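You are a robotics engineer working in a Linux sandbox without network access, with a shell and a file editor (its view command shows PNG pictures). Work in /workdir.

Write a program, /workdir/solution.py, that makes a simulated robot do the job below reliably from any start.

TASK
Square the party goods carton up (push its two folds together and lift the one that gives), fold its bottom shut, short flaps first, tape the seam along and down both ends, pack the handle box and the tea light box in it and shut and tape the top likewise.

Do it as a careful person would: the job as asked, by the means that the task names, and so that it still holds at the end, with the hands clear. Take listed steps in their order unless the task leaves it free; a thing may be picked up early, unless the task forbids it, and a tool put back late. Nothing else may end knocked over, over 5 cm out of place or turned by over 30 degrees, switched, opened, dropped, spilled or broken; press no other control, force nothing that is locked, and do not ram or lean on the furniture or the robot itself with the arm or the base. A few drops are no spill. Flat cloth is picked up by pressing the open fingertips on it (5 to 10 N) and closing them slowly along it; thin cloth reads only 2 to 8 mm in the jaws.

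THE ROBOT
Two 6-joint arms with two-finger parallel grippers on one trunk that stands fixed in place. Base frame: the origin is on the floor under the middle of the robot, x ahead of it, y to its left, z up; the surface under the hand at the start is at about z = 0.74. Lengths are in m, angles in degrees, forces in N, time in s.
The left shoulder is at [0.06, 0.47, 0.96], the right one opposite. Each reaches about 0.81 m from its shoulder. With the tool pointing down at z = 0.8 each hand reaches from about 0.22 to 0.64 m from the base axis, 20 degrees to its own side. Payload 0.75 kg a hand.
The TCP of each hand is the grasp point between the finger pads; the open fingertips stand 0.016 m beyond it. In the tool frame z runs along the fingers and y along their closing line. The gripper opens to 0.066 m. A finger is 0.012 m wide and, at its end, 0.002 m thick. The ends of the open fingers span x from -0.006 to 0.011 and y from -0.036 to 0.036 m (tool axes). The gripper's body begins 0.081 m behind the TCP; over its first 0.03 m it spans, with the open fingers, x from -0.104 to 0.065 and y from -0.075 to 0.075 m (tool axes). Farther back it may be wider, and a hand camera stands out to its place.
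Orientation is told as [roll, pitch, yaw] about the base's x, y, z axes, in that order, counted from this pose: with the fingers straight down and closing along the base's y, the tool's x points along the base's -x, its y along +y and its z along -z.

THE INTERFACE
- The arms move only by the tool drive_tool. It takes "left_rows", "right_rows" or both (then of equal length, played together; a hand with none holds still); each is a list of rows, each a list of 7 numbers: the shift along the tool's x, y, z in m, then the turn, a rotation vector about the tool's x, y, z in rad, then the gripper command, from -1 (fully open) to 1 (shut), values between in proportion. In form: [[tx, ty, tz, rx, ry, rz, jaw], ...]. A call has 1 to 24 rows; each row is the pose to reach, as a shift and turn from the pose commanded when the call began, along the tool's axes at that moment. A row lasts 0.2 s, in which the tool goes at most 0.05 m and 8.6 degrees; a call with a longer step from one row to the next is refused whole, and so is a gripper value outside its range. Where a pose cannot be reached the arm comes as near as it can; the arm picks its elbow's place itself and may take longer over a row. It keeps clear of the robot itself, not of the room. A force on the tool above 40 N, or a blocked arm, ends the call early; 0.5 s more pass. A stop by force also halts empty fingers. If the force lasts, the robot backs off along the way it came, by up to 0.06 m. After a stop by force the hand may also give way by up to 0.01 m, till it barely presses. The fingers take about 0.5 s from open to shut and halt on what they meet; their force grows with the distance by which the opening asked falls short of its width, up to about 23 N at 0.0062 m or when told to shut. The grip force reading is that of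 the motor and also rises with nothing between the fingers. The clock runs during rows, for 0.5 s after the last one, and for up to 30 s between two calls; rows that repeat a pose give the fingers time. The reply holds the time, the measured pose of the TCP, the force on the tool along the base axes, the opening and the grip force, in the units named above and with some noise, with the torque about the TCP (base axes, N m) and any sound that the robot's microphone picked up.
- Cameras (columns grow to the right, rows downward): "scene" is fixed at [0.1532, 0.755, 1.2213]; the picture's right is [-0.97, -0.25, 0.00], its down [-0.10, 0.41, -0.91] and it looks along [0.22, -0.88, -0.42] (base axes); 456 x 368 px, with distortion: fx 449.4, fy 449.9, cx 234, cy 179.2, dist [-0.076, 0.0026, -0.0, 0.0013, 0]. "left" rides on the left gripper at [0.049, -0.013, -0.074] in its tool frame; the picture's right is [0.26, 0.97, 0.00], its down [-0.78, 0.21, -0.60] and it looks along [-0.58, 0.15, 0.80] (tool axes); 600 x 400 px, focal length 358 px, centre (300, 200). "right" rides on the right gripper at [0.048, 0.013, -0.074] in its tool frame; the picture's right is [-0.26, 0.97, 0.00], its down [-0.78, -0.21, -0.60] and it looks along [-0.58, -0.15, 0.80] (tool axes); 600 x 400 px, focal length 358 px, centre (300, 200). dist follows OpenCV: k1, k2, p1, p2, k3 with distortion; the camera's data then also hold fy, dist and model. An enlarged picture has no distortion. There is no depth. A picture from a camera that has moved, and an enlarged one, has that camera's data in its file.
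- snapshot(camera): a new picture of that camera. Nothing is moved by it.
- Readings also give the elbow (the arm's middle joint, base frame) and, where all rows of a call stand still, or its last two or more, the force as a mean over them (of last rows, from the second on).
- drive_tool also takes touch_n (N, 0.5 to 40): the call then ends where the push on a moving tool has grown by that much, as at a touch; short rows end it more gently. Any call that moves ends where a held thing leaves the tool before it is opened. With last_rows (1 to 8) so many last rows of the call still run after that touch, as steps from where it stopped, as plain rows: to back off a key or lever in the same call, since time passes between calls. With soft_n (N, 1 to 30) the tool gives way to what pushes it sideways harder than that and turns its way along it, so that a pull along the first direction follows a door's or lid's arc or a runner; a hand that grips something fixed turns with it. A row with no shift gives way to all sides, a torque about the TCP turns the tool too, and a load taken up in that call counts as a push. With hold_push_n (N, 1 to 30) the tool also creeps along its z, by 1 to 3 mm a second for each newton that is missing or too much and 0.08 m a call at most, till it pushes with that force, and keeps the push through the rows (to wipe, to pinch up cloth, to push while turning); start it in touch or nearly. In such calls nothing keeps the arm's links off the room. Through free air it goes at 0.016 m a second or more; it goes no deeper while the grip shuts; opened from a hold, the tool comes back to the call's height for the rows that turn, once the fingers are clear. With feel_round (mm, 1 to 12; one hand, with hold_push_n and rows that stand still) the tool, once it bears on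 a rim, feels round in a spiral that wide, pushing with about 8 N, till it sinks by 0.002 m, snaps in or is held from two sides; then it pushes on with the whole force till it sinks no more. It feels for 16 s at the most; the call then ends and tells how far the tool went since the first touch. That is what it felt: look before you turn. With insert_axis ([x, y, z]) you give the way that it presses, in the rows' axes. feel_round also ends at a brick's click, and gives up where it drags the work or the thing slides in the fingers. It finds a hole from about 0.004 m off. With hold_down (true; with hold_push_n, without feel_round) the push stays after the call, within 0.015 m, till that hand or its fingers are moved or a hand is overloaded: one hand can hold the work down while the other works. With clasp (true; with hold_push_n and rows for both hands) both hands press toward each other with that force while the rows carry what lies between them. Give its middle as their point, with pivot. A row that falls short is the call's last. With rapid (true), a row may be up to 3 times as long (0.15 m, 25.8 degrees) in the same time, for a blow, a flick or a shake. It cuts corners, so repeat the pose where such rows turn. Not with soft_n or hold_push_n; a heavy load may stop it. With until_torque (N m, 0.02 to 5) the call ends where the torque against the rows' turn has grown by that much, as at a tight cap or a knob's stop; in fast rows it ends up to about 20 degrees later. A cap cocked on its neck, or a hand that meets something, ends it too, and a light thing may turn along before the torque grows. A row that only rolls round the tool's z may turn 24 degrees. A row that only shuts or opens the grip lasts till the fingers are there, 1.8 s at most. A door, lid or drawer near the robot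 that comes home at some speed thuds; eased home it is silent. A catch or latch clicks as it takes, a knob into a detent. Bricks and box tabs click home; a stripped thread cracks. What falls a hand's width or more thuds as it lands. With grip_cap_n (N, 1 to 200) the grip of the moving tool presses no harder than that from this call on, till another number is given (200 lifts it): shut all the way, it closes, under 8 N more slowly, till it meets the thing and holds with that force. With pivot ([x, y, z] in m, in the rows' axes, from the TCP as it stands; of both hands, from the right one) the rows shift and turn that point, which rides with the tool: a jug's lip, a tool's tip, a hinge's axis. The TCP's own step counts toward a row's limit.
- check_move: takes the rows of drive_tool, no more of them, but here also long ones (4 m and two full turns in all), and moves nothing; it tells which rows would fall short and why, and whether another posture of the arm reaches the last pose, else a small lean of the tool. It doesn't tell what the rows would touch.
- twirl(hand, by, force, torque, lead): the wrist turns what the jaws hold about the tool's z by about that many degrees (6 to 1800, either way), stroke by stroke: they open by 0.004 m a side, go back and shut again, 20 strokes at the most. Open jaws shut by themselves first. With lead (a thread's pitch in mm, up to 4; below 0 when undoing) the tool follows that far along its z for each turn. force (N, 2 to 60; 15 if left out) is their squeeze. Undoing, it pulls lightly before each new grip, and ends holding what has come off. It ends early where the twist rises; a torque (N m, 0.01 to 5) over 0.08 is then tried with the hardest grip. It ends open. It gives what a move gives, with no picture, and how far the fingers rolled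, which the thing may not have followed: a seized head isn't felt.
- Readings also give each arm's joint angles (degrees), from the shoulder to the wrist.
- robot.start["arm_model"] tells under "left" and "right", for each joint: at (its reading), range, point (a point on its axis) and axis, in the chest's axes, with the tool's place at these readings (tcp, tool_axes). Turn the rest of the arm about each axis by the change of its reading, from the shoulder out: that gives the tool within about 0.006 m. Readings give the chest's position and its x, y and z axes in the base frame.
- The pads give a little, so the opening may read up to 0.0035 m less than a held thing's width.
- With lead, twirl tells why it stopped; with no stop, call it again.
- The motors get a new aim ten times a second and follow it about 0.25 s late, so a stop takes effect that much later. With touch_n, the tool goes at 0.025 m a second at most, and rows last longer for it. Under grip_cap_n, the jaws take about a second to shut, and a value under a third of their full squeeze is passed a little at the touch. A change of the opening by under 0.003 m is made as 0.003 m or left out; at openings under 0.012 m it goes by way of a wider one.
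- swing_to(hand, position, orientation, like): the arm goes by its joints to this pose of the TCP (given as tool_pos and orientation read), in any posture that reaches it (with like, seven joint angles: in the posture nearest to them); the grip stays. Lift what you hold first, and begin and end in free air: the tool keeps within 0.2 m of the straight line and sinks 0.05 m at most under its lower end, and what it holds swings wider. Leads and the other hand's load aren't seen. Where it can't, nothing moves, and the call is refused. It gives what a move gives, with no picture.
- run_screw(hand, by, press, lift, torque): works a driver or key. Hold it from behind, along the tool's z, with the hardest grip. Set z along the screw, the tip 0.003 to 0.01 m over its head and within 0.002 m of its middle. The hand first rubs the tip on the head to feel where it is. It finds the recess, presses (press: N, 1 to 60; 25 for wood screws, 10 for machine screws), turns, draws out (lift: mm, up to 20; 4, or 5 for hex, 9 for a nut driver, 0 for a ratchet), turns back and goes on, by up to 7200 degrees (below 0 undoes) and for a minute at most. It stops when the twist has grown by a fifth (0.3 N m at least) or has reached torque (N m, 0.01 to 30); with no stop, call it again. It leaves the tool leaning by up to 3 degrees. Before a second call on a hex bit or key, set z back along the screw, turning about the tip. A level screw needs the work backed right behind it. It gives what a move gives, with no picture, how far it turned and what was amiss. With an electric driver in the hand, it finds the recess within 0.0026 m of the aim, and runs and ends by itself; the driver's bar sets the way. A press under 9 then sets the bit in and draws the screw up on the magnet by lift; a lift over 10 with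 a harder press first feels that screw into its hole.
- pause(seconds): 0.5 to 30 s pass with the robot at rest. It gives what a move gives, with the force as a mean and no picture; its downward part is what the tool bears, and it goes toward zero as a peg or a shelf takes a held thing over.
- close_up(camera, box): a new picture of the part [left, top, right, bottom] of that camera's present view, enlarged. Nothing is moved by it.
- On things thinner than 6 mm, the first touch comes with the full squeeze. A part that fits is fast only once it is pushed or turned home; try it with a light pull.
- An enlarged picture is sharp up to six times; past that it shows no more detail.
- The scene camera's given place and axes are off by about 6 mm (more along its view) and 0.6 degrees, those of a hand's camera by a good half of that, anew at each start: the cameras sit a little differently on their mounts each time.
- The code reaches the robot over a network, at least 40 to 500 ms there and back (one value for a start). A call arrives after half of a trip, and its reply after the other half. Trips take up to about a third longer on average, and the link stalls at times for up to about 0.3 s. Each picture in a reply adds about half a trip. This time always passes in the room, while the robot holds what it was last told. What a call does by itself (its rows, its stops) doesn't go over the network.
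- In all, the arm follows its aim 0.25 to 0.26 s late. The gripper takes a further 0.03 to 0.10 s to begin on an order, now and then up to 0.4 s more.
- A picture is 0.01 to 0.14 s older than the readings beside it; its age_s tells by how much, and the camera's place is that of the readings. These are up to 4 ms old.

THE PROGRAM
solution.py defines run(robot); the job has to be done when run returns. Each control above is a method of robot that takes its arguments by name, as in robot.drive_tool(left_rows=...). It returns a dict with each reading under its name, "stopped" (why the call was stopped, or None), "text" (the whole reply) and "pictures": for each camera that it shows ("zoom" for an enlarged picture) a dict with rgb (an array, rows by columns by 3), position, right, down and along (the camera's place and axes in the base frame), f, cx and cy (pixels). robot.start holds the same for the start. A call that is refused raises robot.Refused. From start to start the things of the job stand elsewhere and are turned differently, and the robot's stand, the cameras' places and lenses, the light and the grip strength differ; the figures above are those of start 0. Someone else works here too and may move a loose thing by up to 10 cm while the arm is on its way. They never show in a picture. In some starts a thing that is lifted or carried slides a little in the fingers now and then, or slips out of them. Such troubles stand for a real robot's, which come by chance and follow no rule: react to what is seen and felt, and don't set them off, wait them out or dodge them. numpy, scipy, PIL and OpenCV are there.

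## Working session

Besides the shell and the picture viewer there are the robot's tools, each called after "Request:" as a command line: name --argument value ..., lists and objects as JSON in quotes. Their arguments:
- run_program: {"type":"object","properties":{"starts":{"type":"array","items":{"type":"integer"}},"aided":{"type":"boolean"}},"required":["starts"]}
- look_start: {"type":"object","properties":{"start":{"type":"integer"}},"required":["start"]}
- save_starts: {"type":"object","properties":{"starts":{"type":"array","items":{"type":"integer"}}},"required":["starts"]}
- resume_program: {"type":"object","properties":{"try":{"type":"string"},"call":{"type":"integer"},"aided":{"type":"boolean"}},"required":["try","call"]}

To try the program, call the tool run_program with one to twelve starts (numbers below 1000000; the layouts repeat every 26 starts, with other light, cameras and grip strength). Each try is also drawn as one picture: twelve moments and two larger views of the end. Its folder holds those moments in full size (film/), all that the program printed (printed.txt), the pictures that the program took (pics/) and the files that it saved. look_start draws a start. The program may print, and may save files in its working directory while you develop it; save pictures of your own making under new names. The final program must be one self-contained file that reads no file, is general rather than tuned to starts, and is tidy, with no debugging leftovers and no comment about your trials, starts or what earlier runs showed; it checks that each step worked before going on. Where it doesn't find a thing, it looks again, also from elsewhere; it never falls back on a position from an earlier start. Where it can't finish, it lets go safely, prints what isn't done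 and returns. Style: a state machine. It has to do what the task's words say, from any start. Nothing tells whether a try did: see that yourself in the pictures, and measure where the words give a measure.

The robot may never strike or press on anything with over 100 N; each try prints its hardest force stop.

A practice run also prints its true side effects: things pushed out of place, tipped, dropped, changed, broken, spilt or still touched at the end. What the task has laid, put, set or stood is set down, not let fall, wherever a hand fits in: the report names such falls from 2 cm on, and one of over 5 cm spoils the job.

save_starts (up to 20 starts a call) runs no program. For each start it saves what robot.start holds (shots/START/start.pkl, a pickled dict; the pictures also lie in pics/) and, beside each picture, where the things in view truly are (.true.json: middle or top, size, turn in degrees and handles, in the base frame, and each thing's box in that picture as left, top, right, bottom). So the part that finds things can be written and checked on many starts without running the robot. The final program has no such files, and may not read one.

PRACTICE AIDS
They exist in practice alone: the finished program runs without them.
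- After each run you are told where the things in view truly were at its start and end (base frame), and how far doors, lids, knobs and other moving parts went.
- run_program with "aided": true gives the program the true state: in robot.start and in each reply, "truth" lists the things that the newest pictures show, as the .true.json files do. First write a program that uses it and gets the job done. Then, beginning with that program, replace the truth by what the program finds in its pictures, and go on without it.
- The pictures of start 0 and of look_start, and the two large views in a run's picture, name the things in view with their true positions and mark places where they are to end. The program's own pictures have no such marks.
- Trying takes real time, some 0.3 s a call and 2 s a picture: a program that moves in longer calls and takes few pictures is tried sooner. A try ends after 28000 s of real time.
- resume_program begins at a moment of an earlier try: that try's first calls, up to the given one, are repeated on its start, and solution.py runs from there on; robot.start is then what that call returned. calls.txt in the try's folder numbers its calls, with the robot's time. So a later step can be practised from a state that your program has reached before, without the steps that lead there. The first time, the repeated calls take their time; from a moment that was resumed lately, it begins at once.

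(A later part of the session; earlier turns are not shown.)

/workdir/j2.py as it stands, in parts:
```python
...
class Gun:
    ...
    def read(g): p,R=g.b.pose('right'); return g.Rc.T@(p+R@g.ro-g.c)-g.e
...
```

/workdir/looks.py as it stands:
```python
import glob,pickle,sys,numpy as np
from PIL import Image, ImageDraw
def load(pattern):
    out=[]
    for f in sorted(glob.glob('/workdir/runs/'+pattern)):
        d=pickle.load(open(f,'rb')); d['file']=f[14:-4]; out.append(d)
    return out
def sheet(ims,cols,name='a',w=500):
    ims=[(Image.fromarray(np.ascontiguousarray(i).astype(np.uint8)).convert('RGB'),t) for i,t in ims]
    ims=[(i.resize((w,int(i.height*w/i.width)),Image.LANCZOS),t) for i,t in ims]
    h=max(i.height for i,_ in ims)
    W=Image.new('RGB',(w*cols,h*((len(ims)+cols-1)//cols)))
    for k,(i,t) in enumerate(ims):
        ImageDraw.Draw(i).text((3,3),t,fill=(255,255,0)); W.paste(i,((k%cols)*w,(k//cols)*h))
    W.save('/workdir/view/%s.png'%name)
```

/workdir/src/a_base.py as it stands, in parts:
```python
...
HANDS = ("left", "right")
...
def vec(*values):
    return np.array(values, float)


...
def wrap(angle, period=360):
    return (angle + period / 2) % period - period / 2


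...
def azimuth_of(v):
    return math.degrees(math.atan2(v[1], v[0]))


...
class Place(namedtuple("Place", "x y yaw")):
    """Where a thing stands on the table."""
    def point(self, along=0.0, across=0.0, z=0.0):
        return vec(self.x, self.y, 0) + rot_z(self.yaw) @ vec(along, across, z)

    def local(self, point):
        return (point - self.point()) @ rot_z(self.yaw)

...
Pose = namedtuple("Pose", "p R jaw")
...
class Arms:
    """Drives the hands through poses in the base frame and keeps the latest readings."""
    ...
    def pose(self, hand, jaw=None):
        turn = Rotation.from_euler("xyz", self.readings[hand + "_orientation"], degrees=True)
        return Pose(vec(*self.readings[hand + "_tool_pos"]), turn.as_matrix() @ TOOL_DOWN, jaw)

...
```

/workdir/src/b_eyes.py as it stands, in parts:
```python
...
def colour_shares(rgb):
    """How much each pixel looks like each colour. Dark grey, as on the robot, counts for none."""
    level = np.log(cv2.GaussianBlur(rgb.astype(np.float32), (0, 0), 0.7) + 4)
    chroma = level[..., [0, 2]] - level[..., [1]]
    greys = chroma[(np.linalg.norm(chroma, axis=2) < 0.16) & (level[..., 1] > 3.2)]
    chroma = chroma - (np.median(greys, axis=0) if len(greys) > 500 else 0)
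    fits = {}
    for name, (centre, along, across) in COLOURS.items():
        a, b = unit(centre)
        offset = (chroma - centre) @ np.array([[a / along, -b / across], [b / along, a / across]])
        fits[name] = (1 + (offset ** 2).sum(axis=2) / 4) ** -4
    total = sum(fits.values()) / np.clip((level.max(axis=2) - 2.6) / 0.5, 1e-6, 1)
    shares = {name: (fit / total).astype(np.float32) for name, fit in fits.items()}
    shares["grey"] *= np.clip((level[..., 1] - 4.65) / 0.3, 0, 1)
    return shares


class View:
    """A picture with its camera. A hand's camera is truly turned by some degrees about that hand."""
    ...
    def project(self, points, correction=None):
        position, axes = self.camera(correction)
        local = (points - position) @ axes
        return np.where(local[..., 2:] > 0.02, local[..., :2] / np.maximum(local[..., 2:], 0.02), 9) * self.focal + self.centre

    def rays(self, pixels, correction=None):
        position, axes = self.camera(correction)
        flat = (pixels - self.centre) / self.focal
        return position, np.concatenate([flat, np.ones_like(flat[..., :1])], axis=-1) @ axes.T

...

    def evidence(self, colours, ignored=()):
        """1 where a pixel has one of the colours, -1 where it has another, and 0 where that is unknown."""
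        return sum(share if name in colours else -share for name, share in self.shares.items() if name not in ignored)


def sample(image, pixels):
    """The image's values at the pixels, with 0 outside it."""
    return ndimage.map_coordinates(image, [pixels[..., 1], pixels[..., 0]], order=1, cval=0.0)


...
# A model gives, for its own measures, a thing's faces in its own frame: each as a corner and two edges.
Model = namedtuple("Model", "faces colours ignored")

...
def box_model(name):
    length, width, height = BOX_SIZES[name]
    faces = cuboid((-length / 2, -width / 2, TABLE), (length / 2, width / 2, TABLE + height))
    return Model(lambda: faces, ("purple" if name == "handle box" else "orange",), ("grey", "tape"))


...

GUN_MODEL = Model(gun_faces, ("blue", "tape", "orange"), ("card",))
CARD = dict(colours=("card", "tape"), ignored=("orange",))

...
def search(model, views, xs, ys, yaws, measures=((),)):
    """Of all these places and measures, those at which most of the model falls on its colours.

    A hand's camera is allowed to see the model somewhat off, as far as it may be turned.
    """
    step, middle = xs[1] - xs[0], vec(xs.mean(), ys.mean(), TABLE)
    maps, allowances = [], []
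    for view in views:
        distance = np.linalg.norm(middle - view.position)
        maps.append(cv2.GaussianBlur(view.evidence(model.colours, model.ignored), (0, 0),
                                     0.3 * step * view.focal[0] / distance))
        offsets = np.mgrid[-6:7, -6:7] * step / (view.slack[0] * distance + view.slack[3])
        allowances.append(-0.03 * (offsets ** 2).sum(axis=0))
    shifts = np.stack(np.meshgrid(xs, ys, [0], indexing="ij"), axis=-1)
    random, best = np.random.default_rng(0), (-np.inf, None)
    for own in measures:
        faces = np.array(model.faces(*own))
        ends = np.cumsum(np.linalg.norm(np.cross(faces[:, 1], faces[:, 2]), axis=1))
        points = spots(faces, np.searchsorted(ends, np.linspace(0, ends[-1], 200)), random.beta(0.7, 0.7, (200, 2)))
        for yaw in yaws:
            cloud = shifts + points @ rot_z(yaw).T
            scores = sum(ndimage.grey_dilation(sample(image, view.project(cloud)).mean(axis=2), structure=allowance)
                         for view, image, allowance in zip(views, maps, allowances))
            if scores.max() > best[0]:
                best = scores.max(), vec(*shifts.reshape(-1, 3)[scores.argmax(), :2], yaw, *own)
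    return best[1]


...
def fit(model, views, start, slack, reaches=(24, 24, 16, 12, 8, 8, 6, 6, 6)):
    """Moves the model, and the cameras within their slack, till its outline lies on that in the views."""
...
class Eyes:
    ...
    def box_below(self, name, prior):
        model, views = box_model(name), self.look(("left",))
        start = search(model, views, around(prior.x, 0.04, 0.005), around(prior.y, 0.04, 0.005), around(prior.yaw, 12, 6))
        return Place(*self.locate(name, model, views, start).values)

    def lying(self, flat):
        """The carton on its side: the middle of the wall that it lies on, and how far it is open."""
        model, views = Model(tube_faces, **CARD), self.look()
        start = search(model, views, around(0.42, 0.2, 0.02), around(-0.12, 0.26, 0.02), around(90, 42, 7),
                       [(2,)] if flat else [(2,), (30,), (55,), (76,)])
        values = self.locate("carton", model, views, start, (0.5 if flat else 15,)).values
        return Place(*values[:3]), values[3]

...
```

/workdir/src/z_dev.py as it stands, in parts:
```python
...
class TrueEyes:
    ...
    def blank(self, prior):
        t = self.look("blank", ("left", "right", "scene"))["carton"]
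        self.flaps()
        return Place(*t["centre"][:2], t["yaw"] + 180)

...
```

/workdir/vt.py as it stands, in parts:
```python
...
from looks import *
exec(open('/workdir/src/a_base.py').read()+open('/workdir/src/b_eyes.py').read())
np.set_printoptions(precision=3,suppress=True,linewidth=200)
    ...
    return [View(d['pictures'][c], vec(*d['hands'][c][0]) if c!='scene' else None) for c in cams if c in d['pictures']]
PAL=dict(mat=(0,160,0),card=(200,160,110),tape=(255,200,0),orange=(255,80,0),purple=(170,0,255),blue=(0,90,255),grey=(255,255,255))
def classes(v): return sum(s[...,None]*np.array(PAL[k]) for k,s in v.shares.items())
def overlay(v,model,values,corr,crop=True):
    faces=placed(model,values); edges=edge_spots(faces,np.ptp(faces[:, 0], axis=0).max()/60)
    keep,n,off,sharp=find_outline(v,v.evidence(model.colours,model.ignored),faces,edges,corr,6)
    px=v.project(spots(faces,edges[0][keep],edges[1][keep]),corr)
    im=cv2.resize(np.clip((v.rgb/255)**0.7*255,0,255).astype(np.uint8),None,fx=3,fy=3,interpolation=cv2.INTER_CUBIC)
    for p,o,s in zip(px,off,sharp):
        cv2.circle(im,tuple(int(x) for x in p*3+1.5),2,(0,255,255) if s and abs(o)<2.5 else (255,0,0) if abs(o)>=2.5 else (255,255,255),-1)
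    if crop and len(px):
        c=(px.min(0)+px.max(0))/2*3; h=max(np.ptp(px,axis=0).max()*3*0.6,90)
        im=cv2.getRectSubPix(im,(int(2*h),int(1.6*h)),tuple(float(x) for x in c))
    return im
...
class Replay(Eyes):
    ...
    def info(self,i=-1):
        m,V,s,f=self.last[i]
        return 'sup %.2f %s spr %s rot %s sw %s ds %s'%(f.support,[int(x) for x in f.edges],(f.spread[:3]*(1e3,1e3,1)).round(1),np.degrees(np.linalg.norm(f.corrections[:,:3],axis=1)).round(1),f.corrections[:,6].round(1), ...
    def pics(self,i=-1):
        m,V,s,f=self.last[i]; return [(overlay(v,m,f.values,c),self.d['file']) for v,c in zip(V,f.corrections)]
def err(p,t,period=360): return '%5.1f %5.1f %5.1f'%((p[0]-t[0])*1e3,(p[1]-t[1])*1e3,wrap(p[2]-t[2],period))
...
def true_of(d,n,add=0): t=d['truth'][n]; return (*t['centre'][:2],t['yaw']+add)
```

View /workdir/view/a.png

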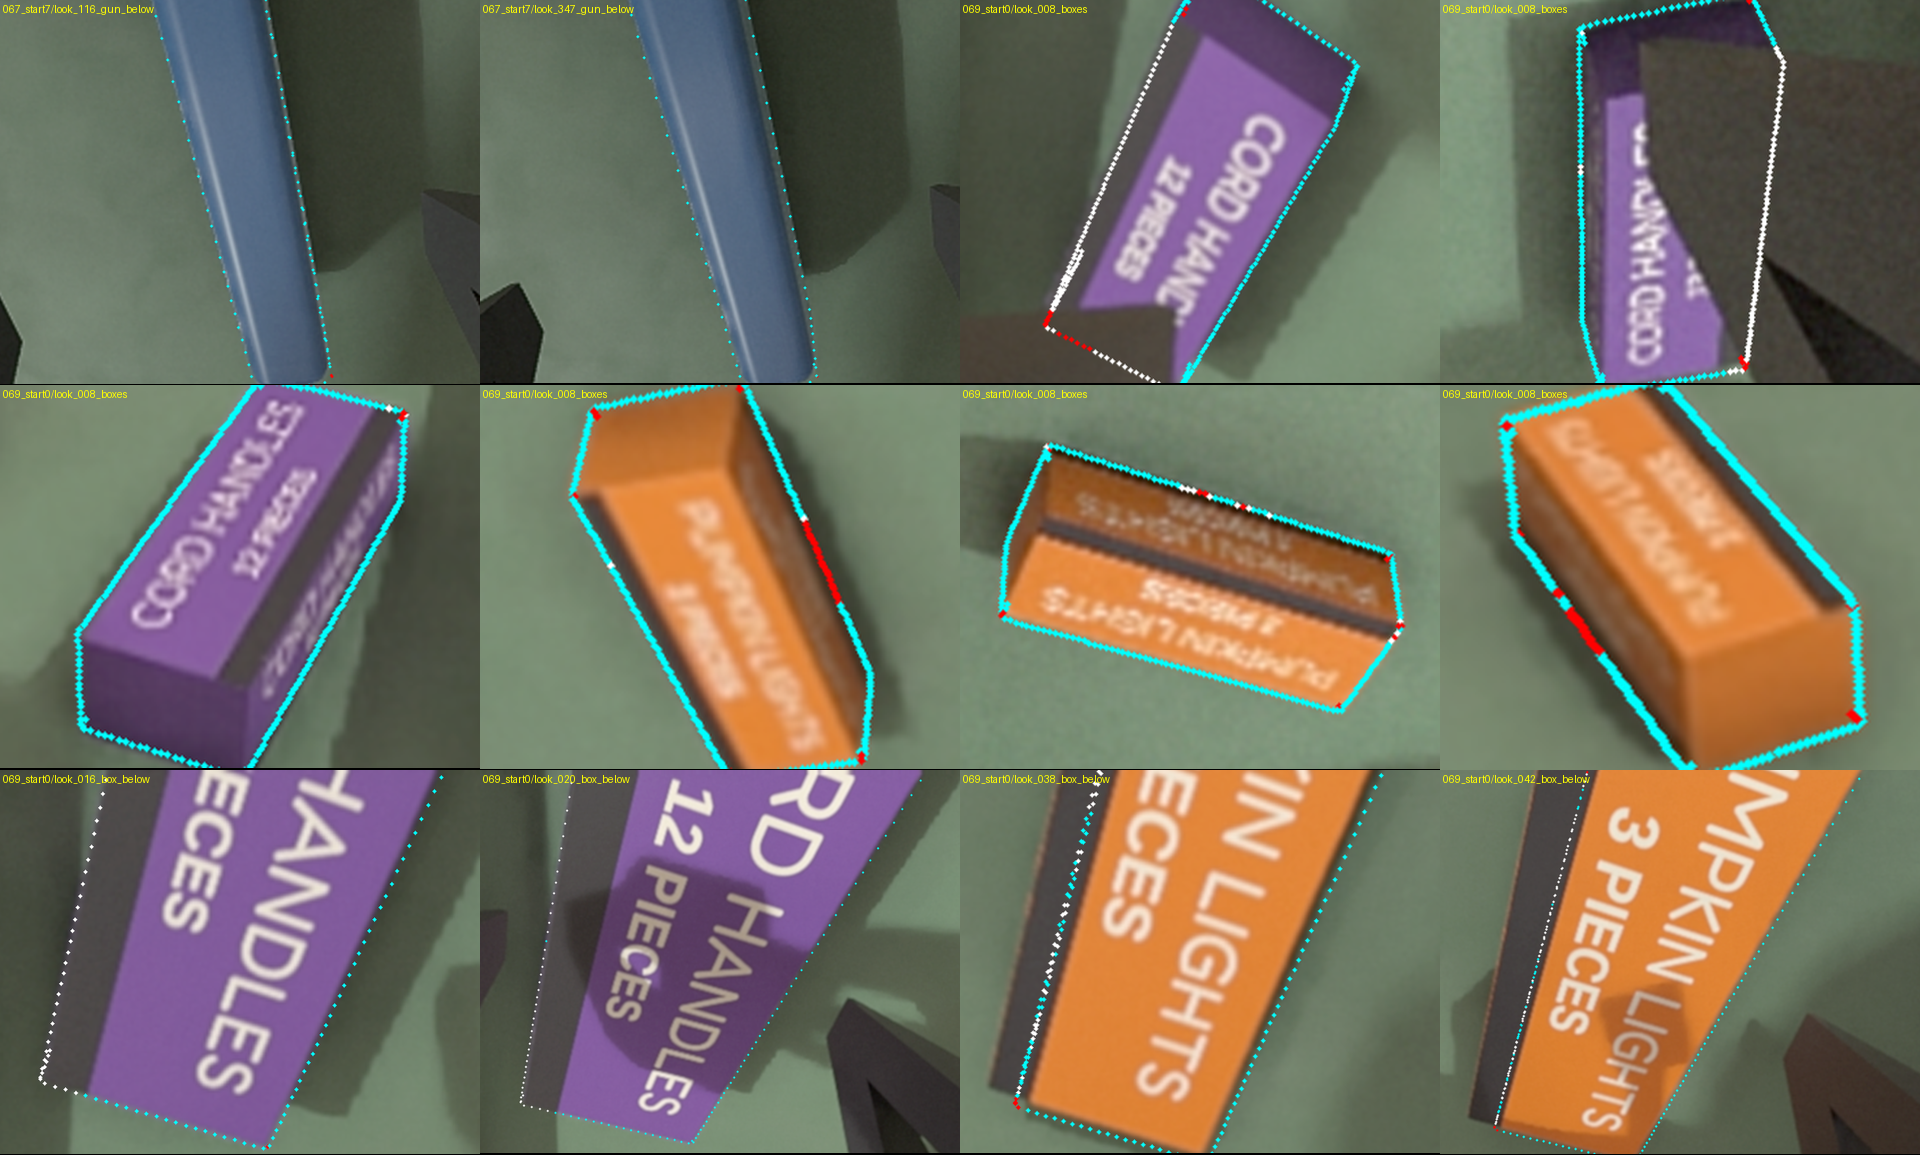

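```bash
cd /workdir && python3 - <<'EOF'
p='src/b_eyes.py'; s=open(p).read()
s=s.replace('''        return sum(share if name in colours else -share for name, share in self.shares.items() if name not in ignored)
''','''        others = sum(share for name, share in self.shares.items() if name not in colours + ignored)
        return sum(self.shares[name] for name in colours) - cv2.morphologyEx(others, cv2.MORPH_OPEN, np.ones((5, 5)))
''')
open(p,'w').write(s)
EOF
cat > vt2.py <<'EOF'
exec(open('/workdir/vt.py').read())
ims=[]
for d in load('069*/look_*box_below.pkl')+load('067*/look_*box_below.pkl'):
    e=Replay(d); n=d['info']['name']; p=e.box_below(n,Place(*d['info']['prior'])); t=Place(*true_of(d,n))
    hand=Pose(*d['hands']['left']); t=t._replace(yaw=azimuth_of(hand.R[:,0])+wrap(t.yaw-azimuth_of(hand.R[:,0]),180))
    print(d['file'][:22],n[:3],(t.local(p.point())[:2]*1e3).round(0),round(wrap(p.yaw-t.yaw,180),1),e.info())
for d in load('069*/look_*blank.pkl')+load('0*7/look_*blank.pkl')[:1]:
    e=Replay(d); t0=time.time(); p,a=e.lying(True); print(d['file'],err(p,true_of(d,'carton',180)),round(a,1),e.info(),'%.1fs'%(time.time()-t0))
    if len(ims)<6: ims+=e.pics()
for d in load('0*/look_*lying.pkl'):
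    e=Replay(d); t0=time.time(); p,a=e.lying(False); print(d['file'],err(p,true_of(d,'carton',180)),round(a,1),180-d['truth']['carton back wall']['now'],'carton' in d['fresh'],e.info(),'%.1fs'%(time.time()-t0))
ims+=e.pics()
sheet(ims,3,w=480)
EOF
python3 vt2.py
```

```text
069_start0/look_016_bo han [ 6. -1.] -2.4 sup 0.93 [68] spr [6.8 8.  3. ] rot [1.3] sw [-0.] ds [  2.  -4. -14.]
069_start0/look_020_bo han [3. 1.] -3.0 sup 0.94 [80] spr [5.3 6.5 3. ] rot [1.3] sw [-0.1] ds [-0. -2. -3.]
069_start0/look_038_bo tea [-14.  -6.] -2.4 sup 0.83 [74] spr [7.8 7.9 3. ] rot [1.9] sw [-1.4] ds [ 14. -11.  -2.]
069_start0/look_042_bo tea [-21.  -6.] -2.3 sup 0.96 [120] spr [6.5 6.4 3. ] rot [0.7] sw [-1.1] ds [ 19. -16.  -2.]
069_start13/look_014_b han [ 8. -8.] 3.5 sup 0.90 [62] spr [7.1 9.8 3.1] rot [2.5] sw [0.1] ds [ 4.  0. -3.]
069_start13/look_018_b han [-15. -15.] 4.4 sup 0.90 [80] spr [5.7 8.6 3.1] rot [0.4] sw [-0.7] ds [-13.  16.  -2.]
069_start13/look_037_b tea [ -7. -12.] 2.3 sup 0.86 [66] spr [5.8 9.2 3. ] rot [3.3] sw [-1.9] ds [-2. 22.  2.]
069_start13/look_044_b tea [-16. -13.] 4.2 sup 0.95 [102] spr [5.3 7.7 3. ] rot [3.4] sw [-1.2] ds [-8. 36. -8.]
069_start17/look_013_b han [-5.  3.] 0.6 sup 0.91 [68] spr [8.1 7.2 3. ] rot [0.8] sw [-0.] ds [5. 1. 1.]
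069_start17/look_017_b han [-4. -0.] 0.2 sup 0.94 [78] spr [8.  7.4 3.1] rot [0.7] sw [-0.1] ds [2. 3. 0.]
069_start17/look_035_b tea [-18.  -6.] 0.7 sup 0.87 [76] spr [9.5 6.3 3. ] rot [1.8] sw [-1.2] ds [18. -1.  1.]
069_start17/look_042_b tea [-18.  -6.] 1.4 sup 0.91 [90] spr [8.4 5.4 3. ] rot [1.2] sw [-0.8] ds [ 24.   4. -11.]
067_start7/look_238_bo han [-9.  1.] -2.6 sup 0.93 [64] spr [9.  6.6 3. ] rot [1.1] sw [-0.1] ds [ 4. -6.  3.]
067_start7/look_241_bo han [3. 4.] -4.7 sup 0.78 [66] spr [7.1 5.5 3.1] rot [1.] sw [0.1] ds [  1. -13.   9.]
067_start7/look_244_bo han [-6.  6.] -2.9 sup 0.87 [76] spr [12.   5.5  3.2] rot [0.9] sw [0.] ds [ 1. -0. -9.]
067_start7/look_276_bo tea [-18.  -4.] -1.4 sup 0.95 [104] spr [9.  5.4 3. ] rot [2.9] sw [-0.8] ds [18.  3. -1.]
067_start7/look_279_bo tea [-13.   6.] -2.1 sup 0.92 [84] spr [10.7  5.4  3. ] rot [1.8] sw [-0.3] ds [ 7. -2. -2.]
069_start0/look_059_blank  -5.1  10.1  -0.5 1.7 sup 0.96 [231, 236, 316] spr [4.1 4.4 0.4] rot [2.4 2.3 0.5] sw [0.5 0.3 0.4] ds [-14.   4.   4.] 0.5s
069_start0/look_069_blank  -7.4   1.2  -0.2 1.7 sup 0.96 [309, 330, 389] spr [4.  3.9 0.4] rot [4.4 2.7 0.6] sw [ 0.2 -0.2  0.6] ds [-14.   5.   4.] 0.5s
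069_start13/look_062_blank  -2.3   5.8  -0.4 2.1 sup 0.96 [242, 352, 328] spr [4.4 4.7 0.5] rot [4.8 2.9 0.4] sw [ 0.5  0.3 -0.3] ds [-12.  -4.  -0.] 0.5s
069_start13/look_072_blank  -6.6  -2.0  -0.8 1.8 sup 0.96 [286, 295, 287] spr [4.2 3.8 0.5] rot [4.3 2.3 0.6] sw [ 0.4 -0.  -0.4] ds [-16.  -7.  -1.] 0.5s
069_start17/look_063_blank  -0.8   6.0  -0.7 1.9 sup 0.98 [248, 340, 336] spr [4.2 4.6 0.5] rot [2.5 3.6 0.5] sw [0.1 0.8 0.9] ds [ 3. -2. -5.] 0.5s
069_start17/look_073_blank  -5.2  -3.1  -0.5 2.1 sup 0.97 [327, 329, 402] spr [4.1 3.8 0.5] rot [3.7 2.7 0.7] sw [-0.1  0.1  0.5] ds [-15. -11.  -1.] 0.5s
054_start7/look_032_blank  -4.3  -2.8   0.5 1.3 sup 0.98 [283, 231, 404] spr [5.8 5.1 0.5] rot [4.1 3.6 0.8] sw [ 0.4 -0.3  0.3] ds [  3. -28.   0.] 0.5s
054_start7/look_052_lying  -0.5   3.3   1.1 -1.9 2.0 True sup 0.99 [326, 248, 412] spr [5.9 5.2 0.5] rot [3.4 3.5 0.6] sw [0.6 0.1 0.7] ds [ 15. -13.   0.] 1.3s
055_start7/look_053_lying  -3.6   2.6   0.4 -1.7 2.0 True sup 0.99 [286, 246, 404] spr [5.8 5.3 0.5] rot [3.4 3.7 0.6] sw [0.4 0.1 0.6] ds [  0. -23.   1.] 1.3s
056_start7/look_053_lying  -1.9   5.4   0.8 -1.6 2.0 True sup 0.99 [319, 244, 404] spr [5.7 5.3 0.5] rot [3.4 3.6 0.5] sw [0.3 0.  0.5] ds [ 9. -3. -0.] 1.3s
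057_start7/look_049_lying   0.8  -0.3   0.3 74.1 72.7 True sup 0.92 [181, 163, 296] spr [4.8 4.6 0.5] rot [3.4 3.3 0.7] sw [-0.4 -0.3  0.5] ds [  5. -14.   1.] 1.3s
058_start7/look_050_lying   2.3   3.2   0.3 74.1 72.7 True sup 0.92 [180, 157, 295] spr [4.9 4.6 0.6] rot [3.  3.5 0.6] sw [-0.5 -0.2  0.5] ds [  6. -11.   1.] 1.3s
065_start7/look_051_lying   2.3   2.7   0.3 74.3 72.7 True sup 0.93 [181, 171, 296] spr [4.9 4.6 0.5] rot [3.  3.5 0.7] sw [-0.5 -0.2  0.5] ds [  6. -11.   1.] 1.3s
073_start0/look_114_lying  -8.4  -7.8  -1.2 73.5 70.3 True sup 0.79 [240, 133, 218] spr [4.  5.1 0.5] rot [2.8 2.5 0.6] sw [-0.  -0.1  0.6] ds [-24.  23.  -2.] 1.3s
074_start17/look_118_lying  -5.4  -6.1   0.5 55.2 52.400000000000006 True sup 0.93 [282, 106, 277] spr [4.4 5.1 0.6] rot [3.8 2.  0.6] sw [-0.5  0.1  0.6] ds [-27.  -6.   0.] 1.3s
077_start17/look_116_lying   1.8  -8.6  -0.1 62.5 60.5 True sup 0.93 [298, 256, 308] spr [3.7 4.2 0.5] rot [3.3 3.1 0.5] sw [-0.1  0.3  0.6] ds [-16. -13.  -0.] 1.3s
080_start17/look_119_lying  -3.0  -5.7  -0.0 76.2 76.0 True sup 0.91 [243, 246, 307] spr [4.  4.3 0.5] rot [3.8 2.7 0.6] sw [-0.3 -0.1  0.5] ds [-15.  -6.  -0.] 1.3s
```

View /workdir/view/a.png

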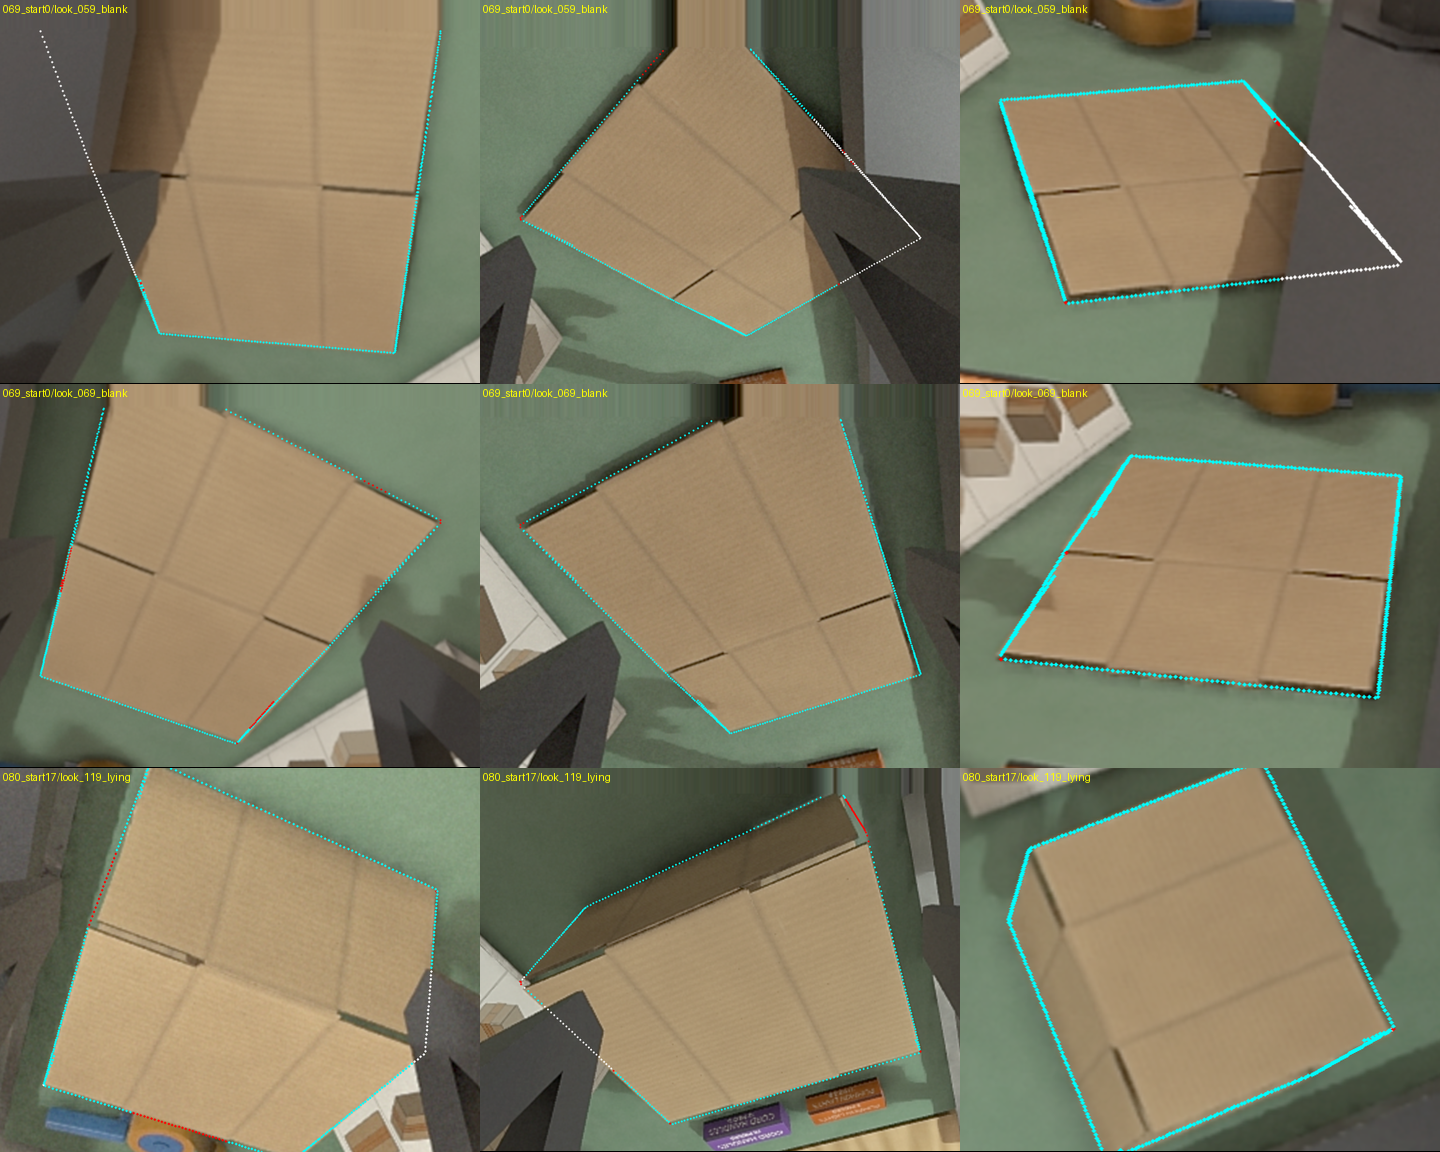

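```bash
cd /workdir && python3 - <<'EOF'
p='src/b_eyes.py'; s=open(p).read()
s=s.replace('''    """How much each pixel looks like each colour. Dark grey, as on the robot, counts for none."""''','''    """How much each pixel looks like each colour, with grey split into "light" and "dark", as on the robot."""''')
s=s.replace('''    shares["grey"] *= np.clip((level[..., 1] - 4.65) / 0.3, 0, 1)
    return shares''','''    grey, light = shares.pop("grey"), np.clip((level[..., 1] - 4.65) / 0.3, 0, 1)
    return dict(shares, light=grey * light, dark=grey * (1 - light))''')
a=s.index("    def evidence("); b=s.index("def sample(")
s=s[:a]+'''    def evidence(self, colours):
        """How much each pixel speaks for a thing, by the weights in colours; other colours speak against it."""
        others = sum(share for name, share in self.shares.items() if name not in colours)
        return (sum(weight * self.shares[name] for name, weight in colours.items())
                - cv2.morphologyEx(others, cv2.MORPH_OPEN, np.ones((5, 5))))


'''+s[b:]
s=s.replace('"faces colours ignored"','"faces colours"').replace("model.colours, model.ignored","model.colours")
s=s.replace('''Model(lambda: faces, ("purple" if name == "handle box" else "orange",), ("grey", "tape"))''','''Model(lambda: faces, {"purple" if name == "handle box" else "orange": 1, "dark": 0.3, "light": 0, "tape": 0})''')
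s=s.replace('''Model(gun_faces, ("blue", "tape", "orange"), ("card",))''','''Model(gun_faces, dict(blue=1, tape=1, orange=1, card=0, dark=0))''')
s=s.replace('''CARD = dict(colours=("card", "tape"), ignored=("orange",))''','''CARD = dict(card=1, tape=1, orange=0, dark=0)''').replace("**CARD","CARD")
open(p,'w').write(s)
s=open('vt.py').read().replace("model.colours,model.ignored","model.colours").replace("grey=(255,255,255)","light=(255,255,255),dark=(40,40,40)"); open('vt.py','w').write(s)
EOF
cat > vt2.py <<'EOF'
exec(open('/workdir/vt.py').read())
ims=[]
for d in load('069*/look_*box_below.pkl')+load('067*/look_*box_below.pkl'):
    e=Replay(d); n=d['info']['name']; p=e.box_below(n,Place(*d['info']['prior'])); t=Place(*true_of(d,n))
    hand=Pose(*d['hands']['left']); t=t._replace(yaw=azimuth_of(hand.R[:,0])+wrap(t.yaw-azimuth_of(hand.R[:,0]),180))
    m,V,s,f=e.last[-1]
    print(d['file'][:22],n[:3],(t.local(p.point())[:2]*1e3).round(0),round(wrap(p.yaw-t.yaw,180),1),e.info(),(f.corrections[0,3:6]*1e3).round(0))
    ims.append((overlay(V[0],m,f.values,f.corrections[0],False),d['file']))
sheet(ims[2:14],4,w=480)
EOF
python3 vt2.py
```

```text
069_start0/look_016_bo han [ 6. -1.] -3.2 sup 0.95 [106] spr [6.6 7.7 3. ] rot [1.] sw [-0.] ds [-3. -4. -3.] [ 0.  0. -0.]
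069_start0/look_020_bo han [3. 1.] -3.1 sup 0.96 [130] spr [5.2 6.2 3. ] rot [1.2] sw [-0.1] ds [-0. -2. -3.] [0. 0. 1.]
069_start0/look_038_bo tea [ 1. -6.] -2.4 sup 0.92 [144] spr [6.7 6.8 3. ] rot [1.1] sw [0.1] ds [ 4.  0. -2.] [-0. -0. -1.]
069_start0/look_042_bo tea [0. 0.] -2.4 sup 0.95 [98] spr [5.9 6.1 3.1] rot [1.4] sw [-0.1] ds [-0.  0. -2.] [ 0. -0.  2.]
069_start13/look_014_b han [ 4. -7.] 4.2 sup 0.93 [100] spr [6.5 7.9 3. ] rot [3.2] sw [0.] ds [ 4.  4. -2.] [-0. -0. -1.]
069_start13/look_018_b han [ 1. -5.] 5.1 sup 0.96 [124] spr [5.2 6.2 2.9] rot [3.1] sw [-0.] ds [ 0.  3. -1.] [-0. -0. -1.]
069_start13/look_037_b tea [  9. -10.] 3.0 sup 0.95 [126] spr [5.4 8.1 3. ] rot [2.] sw [-0.2] ds [-5. 16. -3.] [ 0. -0.  1.]
069_start13/look_044_b tea [ 3. -5.] 3.9 sup 0.96 [126] spr [5.1 6.4 3. ] rot [3.8] sw [-0.2] ds [-0.  7. -2.] [ 0. -0.  1.]
069_start17/look_013_b han [-4.  3.] 0.4 sup 0.96 [114] spr [7.5 7.  3. ] rot [1.2] sw [-0.] ds [5. 0. 0.] [-0. -0.  1.]
069_start17/look_017_b han [-1. -0.] -0.1 sup 0.96 [130] spr [6.  5.6 2.9] rot [1.5] sw [-0.1] ds [ 1.  1. -0.] [-0. -0.  4.]
069_start17/look_035_b tea [-3. -2.] 0.4 sup 0.92 [80] spr [8.4 6.8 3. ] rot [0.9] sw [-0.1] ds [ 4. -3.  0.] [-0.  0.  1.]
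069_start17/look_042_b tea [-4. -1.] 0.5 sup 0.96 [130] spr [6.5 5.2 3. ] rot [1.] sw [-0.2] ds [ 5.  1. -6.] [-0. -0.  4.]
067_start7/look_238_bo han [ 0. -6.] -3.4 sup 0.96 [130] spr [7.9 5.3 3. ] rot [3.2] sw [0.4] ds [-5.  1.  3.] [ 0. -0. -4.]
067_start7/look_241_bo han [2. 4.] -4.7 sup 0.70 [82] spr [7.4 5.6 3.1] rot [0.8] sw [0.] ds [  3. -12.   9.] [-0.  0. -1.]
067_start7/look_244_bo han [-1.  6.] -3.2 sup 0.90 [118] spr [6.5 5.1 3. ] rot [1.2] sw [0.1] ds [-3. -1. -9.] [ 0.  0. -2.]
067_start7/look_276_bo tea [-1. -5.] -1.8 sup 0.97 [144] spr [7.8 5.2 3. ] rot [2.3] sw [0.2] ds [ 1.  5. -2.] [-0. -0. -3.]
067_start7/look_279_bo tea [-1.  4.] -2.3 sup 0.97 [140] spr [6.  5.1 2.9] rot [1.] sw [0.1] ds [-4.  1. -2.] [ 0. -0. -1.]
```

View /workdir/view/a.png

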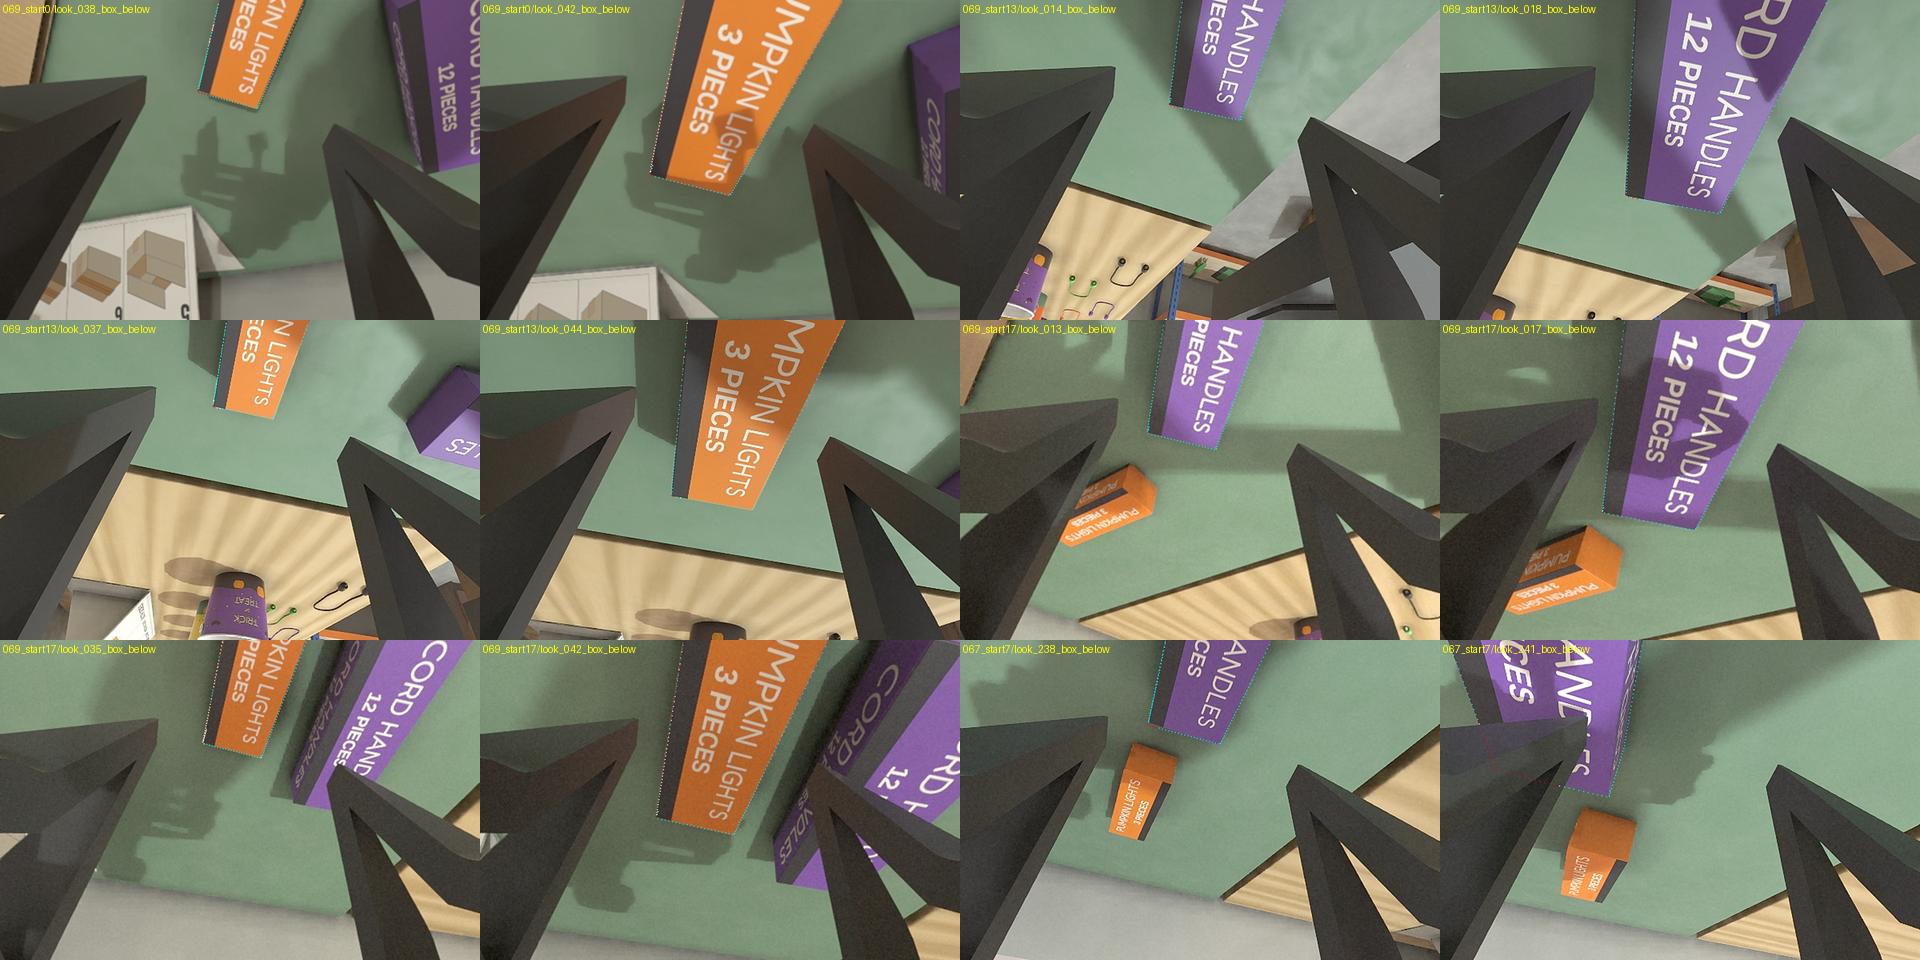

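```bash
cd /workdir && cat > vt3.py <<'EOF'
exec(open('/workdir/vt.py').read())
import pickle
ims=[];rows=[]
for i in range(26):
    s=pickle.load(open('/workdir/shots/%d/start.pkl'%i,'rb'))
    class R: start=s
    hand=Arms(R).pose('left'); v=View(s['pictures']['left'],hand.p)
    dark=cv2.morphologyEx((cv2.GaussianBlur(v.rgb,(0,0),1).max(2)<75)&(v.shares['dark']>0.5),0,None) if 0 else ((v.shares['mat']<0.5)&(cv2.GaussianBlur(v.rgb,(0,0),1).max(2)<90)).astype(np.uint8)
    out=[]
    for y,dirn in ((-0.033,(1,-1)),(0.033,(-0.6,-1))):
        c=v.project(hand.p+hand.R@vec(0.005,y,0.016)); x0,y0=(c-35).astype(int)
        ys,xs=np.nonzero(cv2.morphologyEx(dark[y0:y0+70,x0:x0+70],cv2.MORPH_OPEN,np.ones((3,3))))
        if not len(xs): out+=[9,9]; continue
        k=np.argmax(xs*dirn[0]+ys*dirn[1]); px=vec(xs[k]+x0,ys[k]+y0)
        o,r=v.rays(px); o=(o-hand.p)@hand.R; r=r@hand.R; q=o+r*(0.016-o[2])/r[2]; out+=list(q[:2]*1e3)
        im=v.rgb.copy(); cv2.circle(im,tuple(px.astype(int)),2,(255,0,0),-1); cv2.circle(im,tuple(c.astype(int)),2,(0,255,255),-1); ims.append((im[y0:y0+70,x0:x0+70],str(i)))
    rows.append(out); 
rows=np.array(rows); print(rows.round(1).T); print(np.median(rows,0))
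sheet(ims,13,w=140)
EOF
python3 vt3.py
```

```text
[[  8.    6.2   9.3   9.5  13.6   5.    5.5   8.2   5.1   7.    8.9  10.5   7.6  11.8   9.   11.7   4.    8.3  16.6  12.9  16.3  13.9  10.4  14.   13.6  13.2]
 [-34.  -36.4 -33.9 -33.4 -36.6 -32.4 -31.1 -34.6 -37.6 -30.8 -39.6 -24.9 -35.7 -30.8 -40.1 -35.5 -24.9 -30.6 -25.5 -29.2 -25.6 -34.3 -29.7 -25.2 -25.3 -30.5]
 [  7.7   5.    9.   14.9  10.9  15.6   4.9   7.5  16.6   6.4   8.8   8.3   8.5  11.3   5.6  11.1   9.7   8.   13.   13.1   9.2  10.8  14.9   2.2  14.8  13. ]
 [ 33.6  21.7  36.2  26.6  33.5  28.6  33.8  34.2  32.3  36.1  30.8  32.3  20.4  38.4  21.6  29.8  20.2  34.4  18.7  19.7  20.8  19.5  26.7  24.6  26.1  34.5]]
[  9.396 -31.722   9.444  29.197]
```

View /workdir/view/a.png

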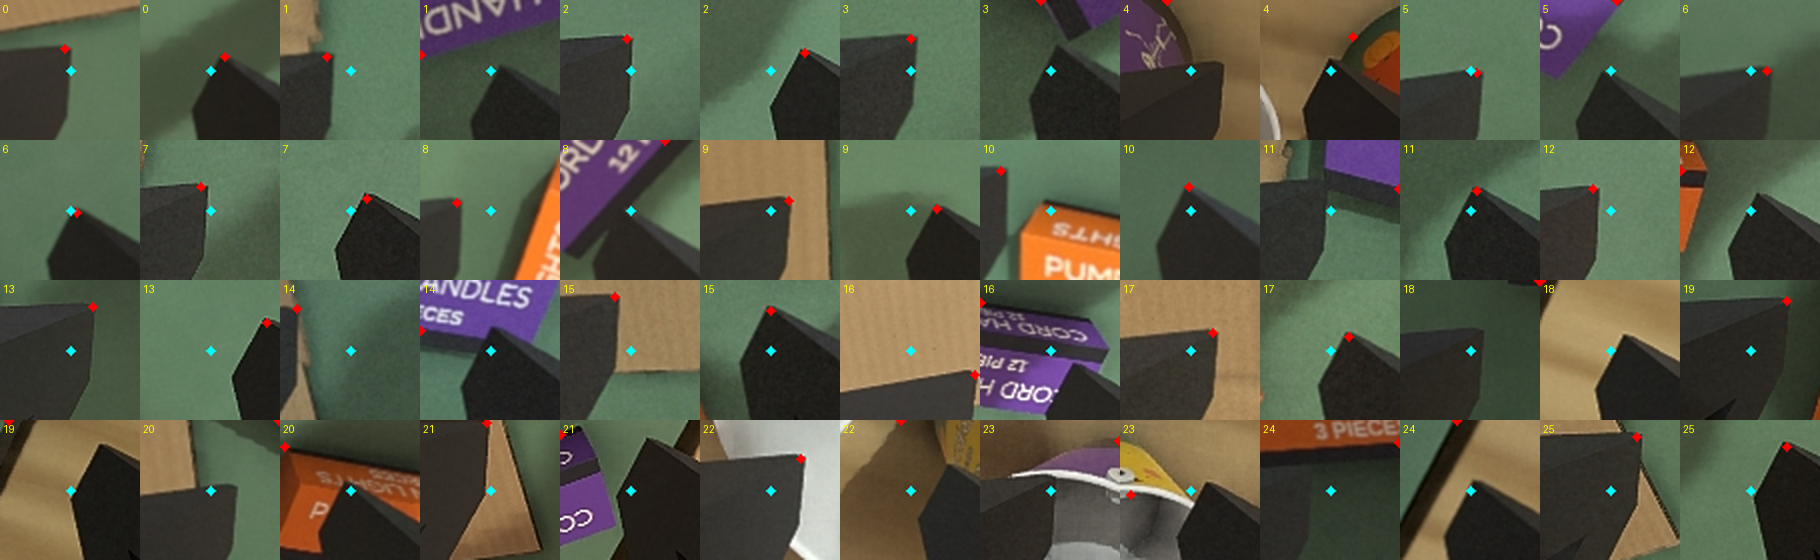

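```bash
cd /workdir && cat > vt3.py <<'EOF'
exec(open('/workdir/vt.py').read())
import pickle,copy
from scipy.optimize import least_squares
D=[]
for i in range(26):
    s=pickle.load(open('/workdir/shots/%d/start.pkl'%i,'rb'))
    class R: start=s
    for h in HANDS:
        hand=Arms(R).pose(h); v=View(s['pictures'][h],hand.p)
        v.position,v.axes=(v.position-hand.p)@hand.R,hand.R.T@v.axes; v.pivot=v.position; v.on_hand=False
        v.slack=vec(1e-4,1e-4,1e-4,0.004,0.004,0.004,0.5); D.append((i,h,v))
def fingers(x0,x1,a,b,c,d):
    return [(vec(x0,s*0.033,0.016),vec(x1-x0,0,0),0.03*vec(dx,s*dy,-1)) for s in (-1,1) for dx,dy in ((a,b),(c,0),(d,0))]
g=vec(-0.004,0.008,0.3,0.4,0.3,-0.3)
for it in range(5):
    model=Model(fingers,dict(dark=1)); G=[];S=[];F=[]
    for i,h,v in D:
        f=fit(model,[v],vec(0,0,0,*g),vec(1e-5,1e-5,1e-3,0.001,0.001,0.1,0.1,0.1,0.1)*(1 if it<4 else 1e-2)); F.append(f)
        if f.support>0.4: G.append(f.values[3:]); S.append(f.corrections[0,3:6])
    g=np.median(G,0); m=np.mean(S,0); print(len(G),g*(1e3,1e3,1,1,1,1),m*1e3,np.std(S,0)*1e3,np.median([f.support for f in F]))
    if it<3: g[:2]-=m[0]
sheet([(overlay(v,model,f.values,f.corrections[0],False),'%d %s %.2f'%(i,h,f.support)) for (i,h,v),f in list(zip(D,F))[:4]],2,w=900)
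EOF
python3 vt3.py
```

```text
52 [-3.368  7.438  0.219  0.389  0.299 -0.194] [-1.388  0.182  0.975] [3.009 2.371 2.993] 0.6389593566146705
52 [-1.799  8.63   0.212  0.401  0.299 -0.172] [-0.075  0.181  0.756] [3.01  2.35  2.984] 0.6462807345160286
52 [-1.655  8.624  0.211  0.412  0.302 -0.17 ] [-0.018  0.179  0.687] [3.012 2.351 2.98 ] 0.644885433715221
52 [-1.602  8.596  0.208  0.423  0.304 -0.171] [-0.019  0.178  0.676] [3.013 2.354 2.983] 0.644885433715221
52 [-1.602  8.596  0.208  0.423  0.304 -0.171] [-0.001  0.181  0.633] [3.118 2.345 2.936] 0.649349597884169
```

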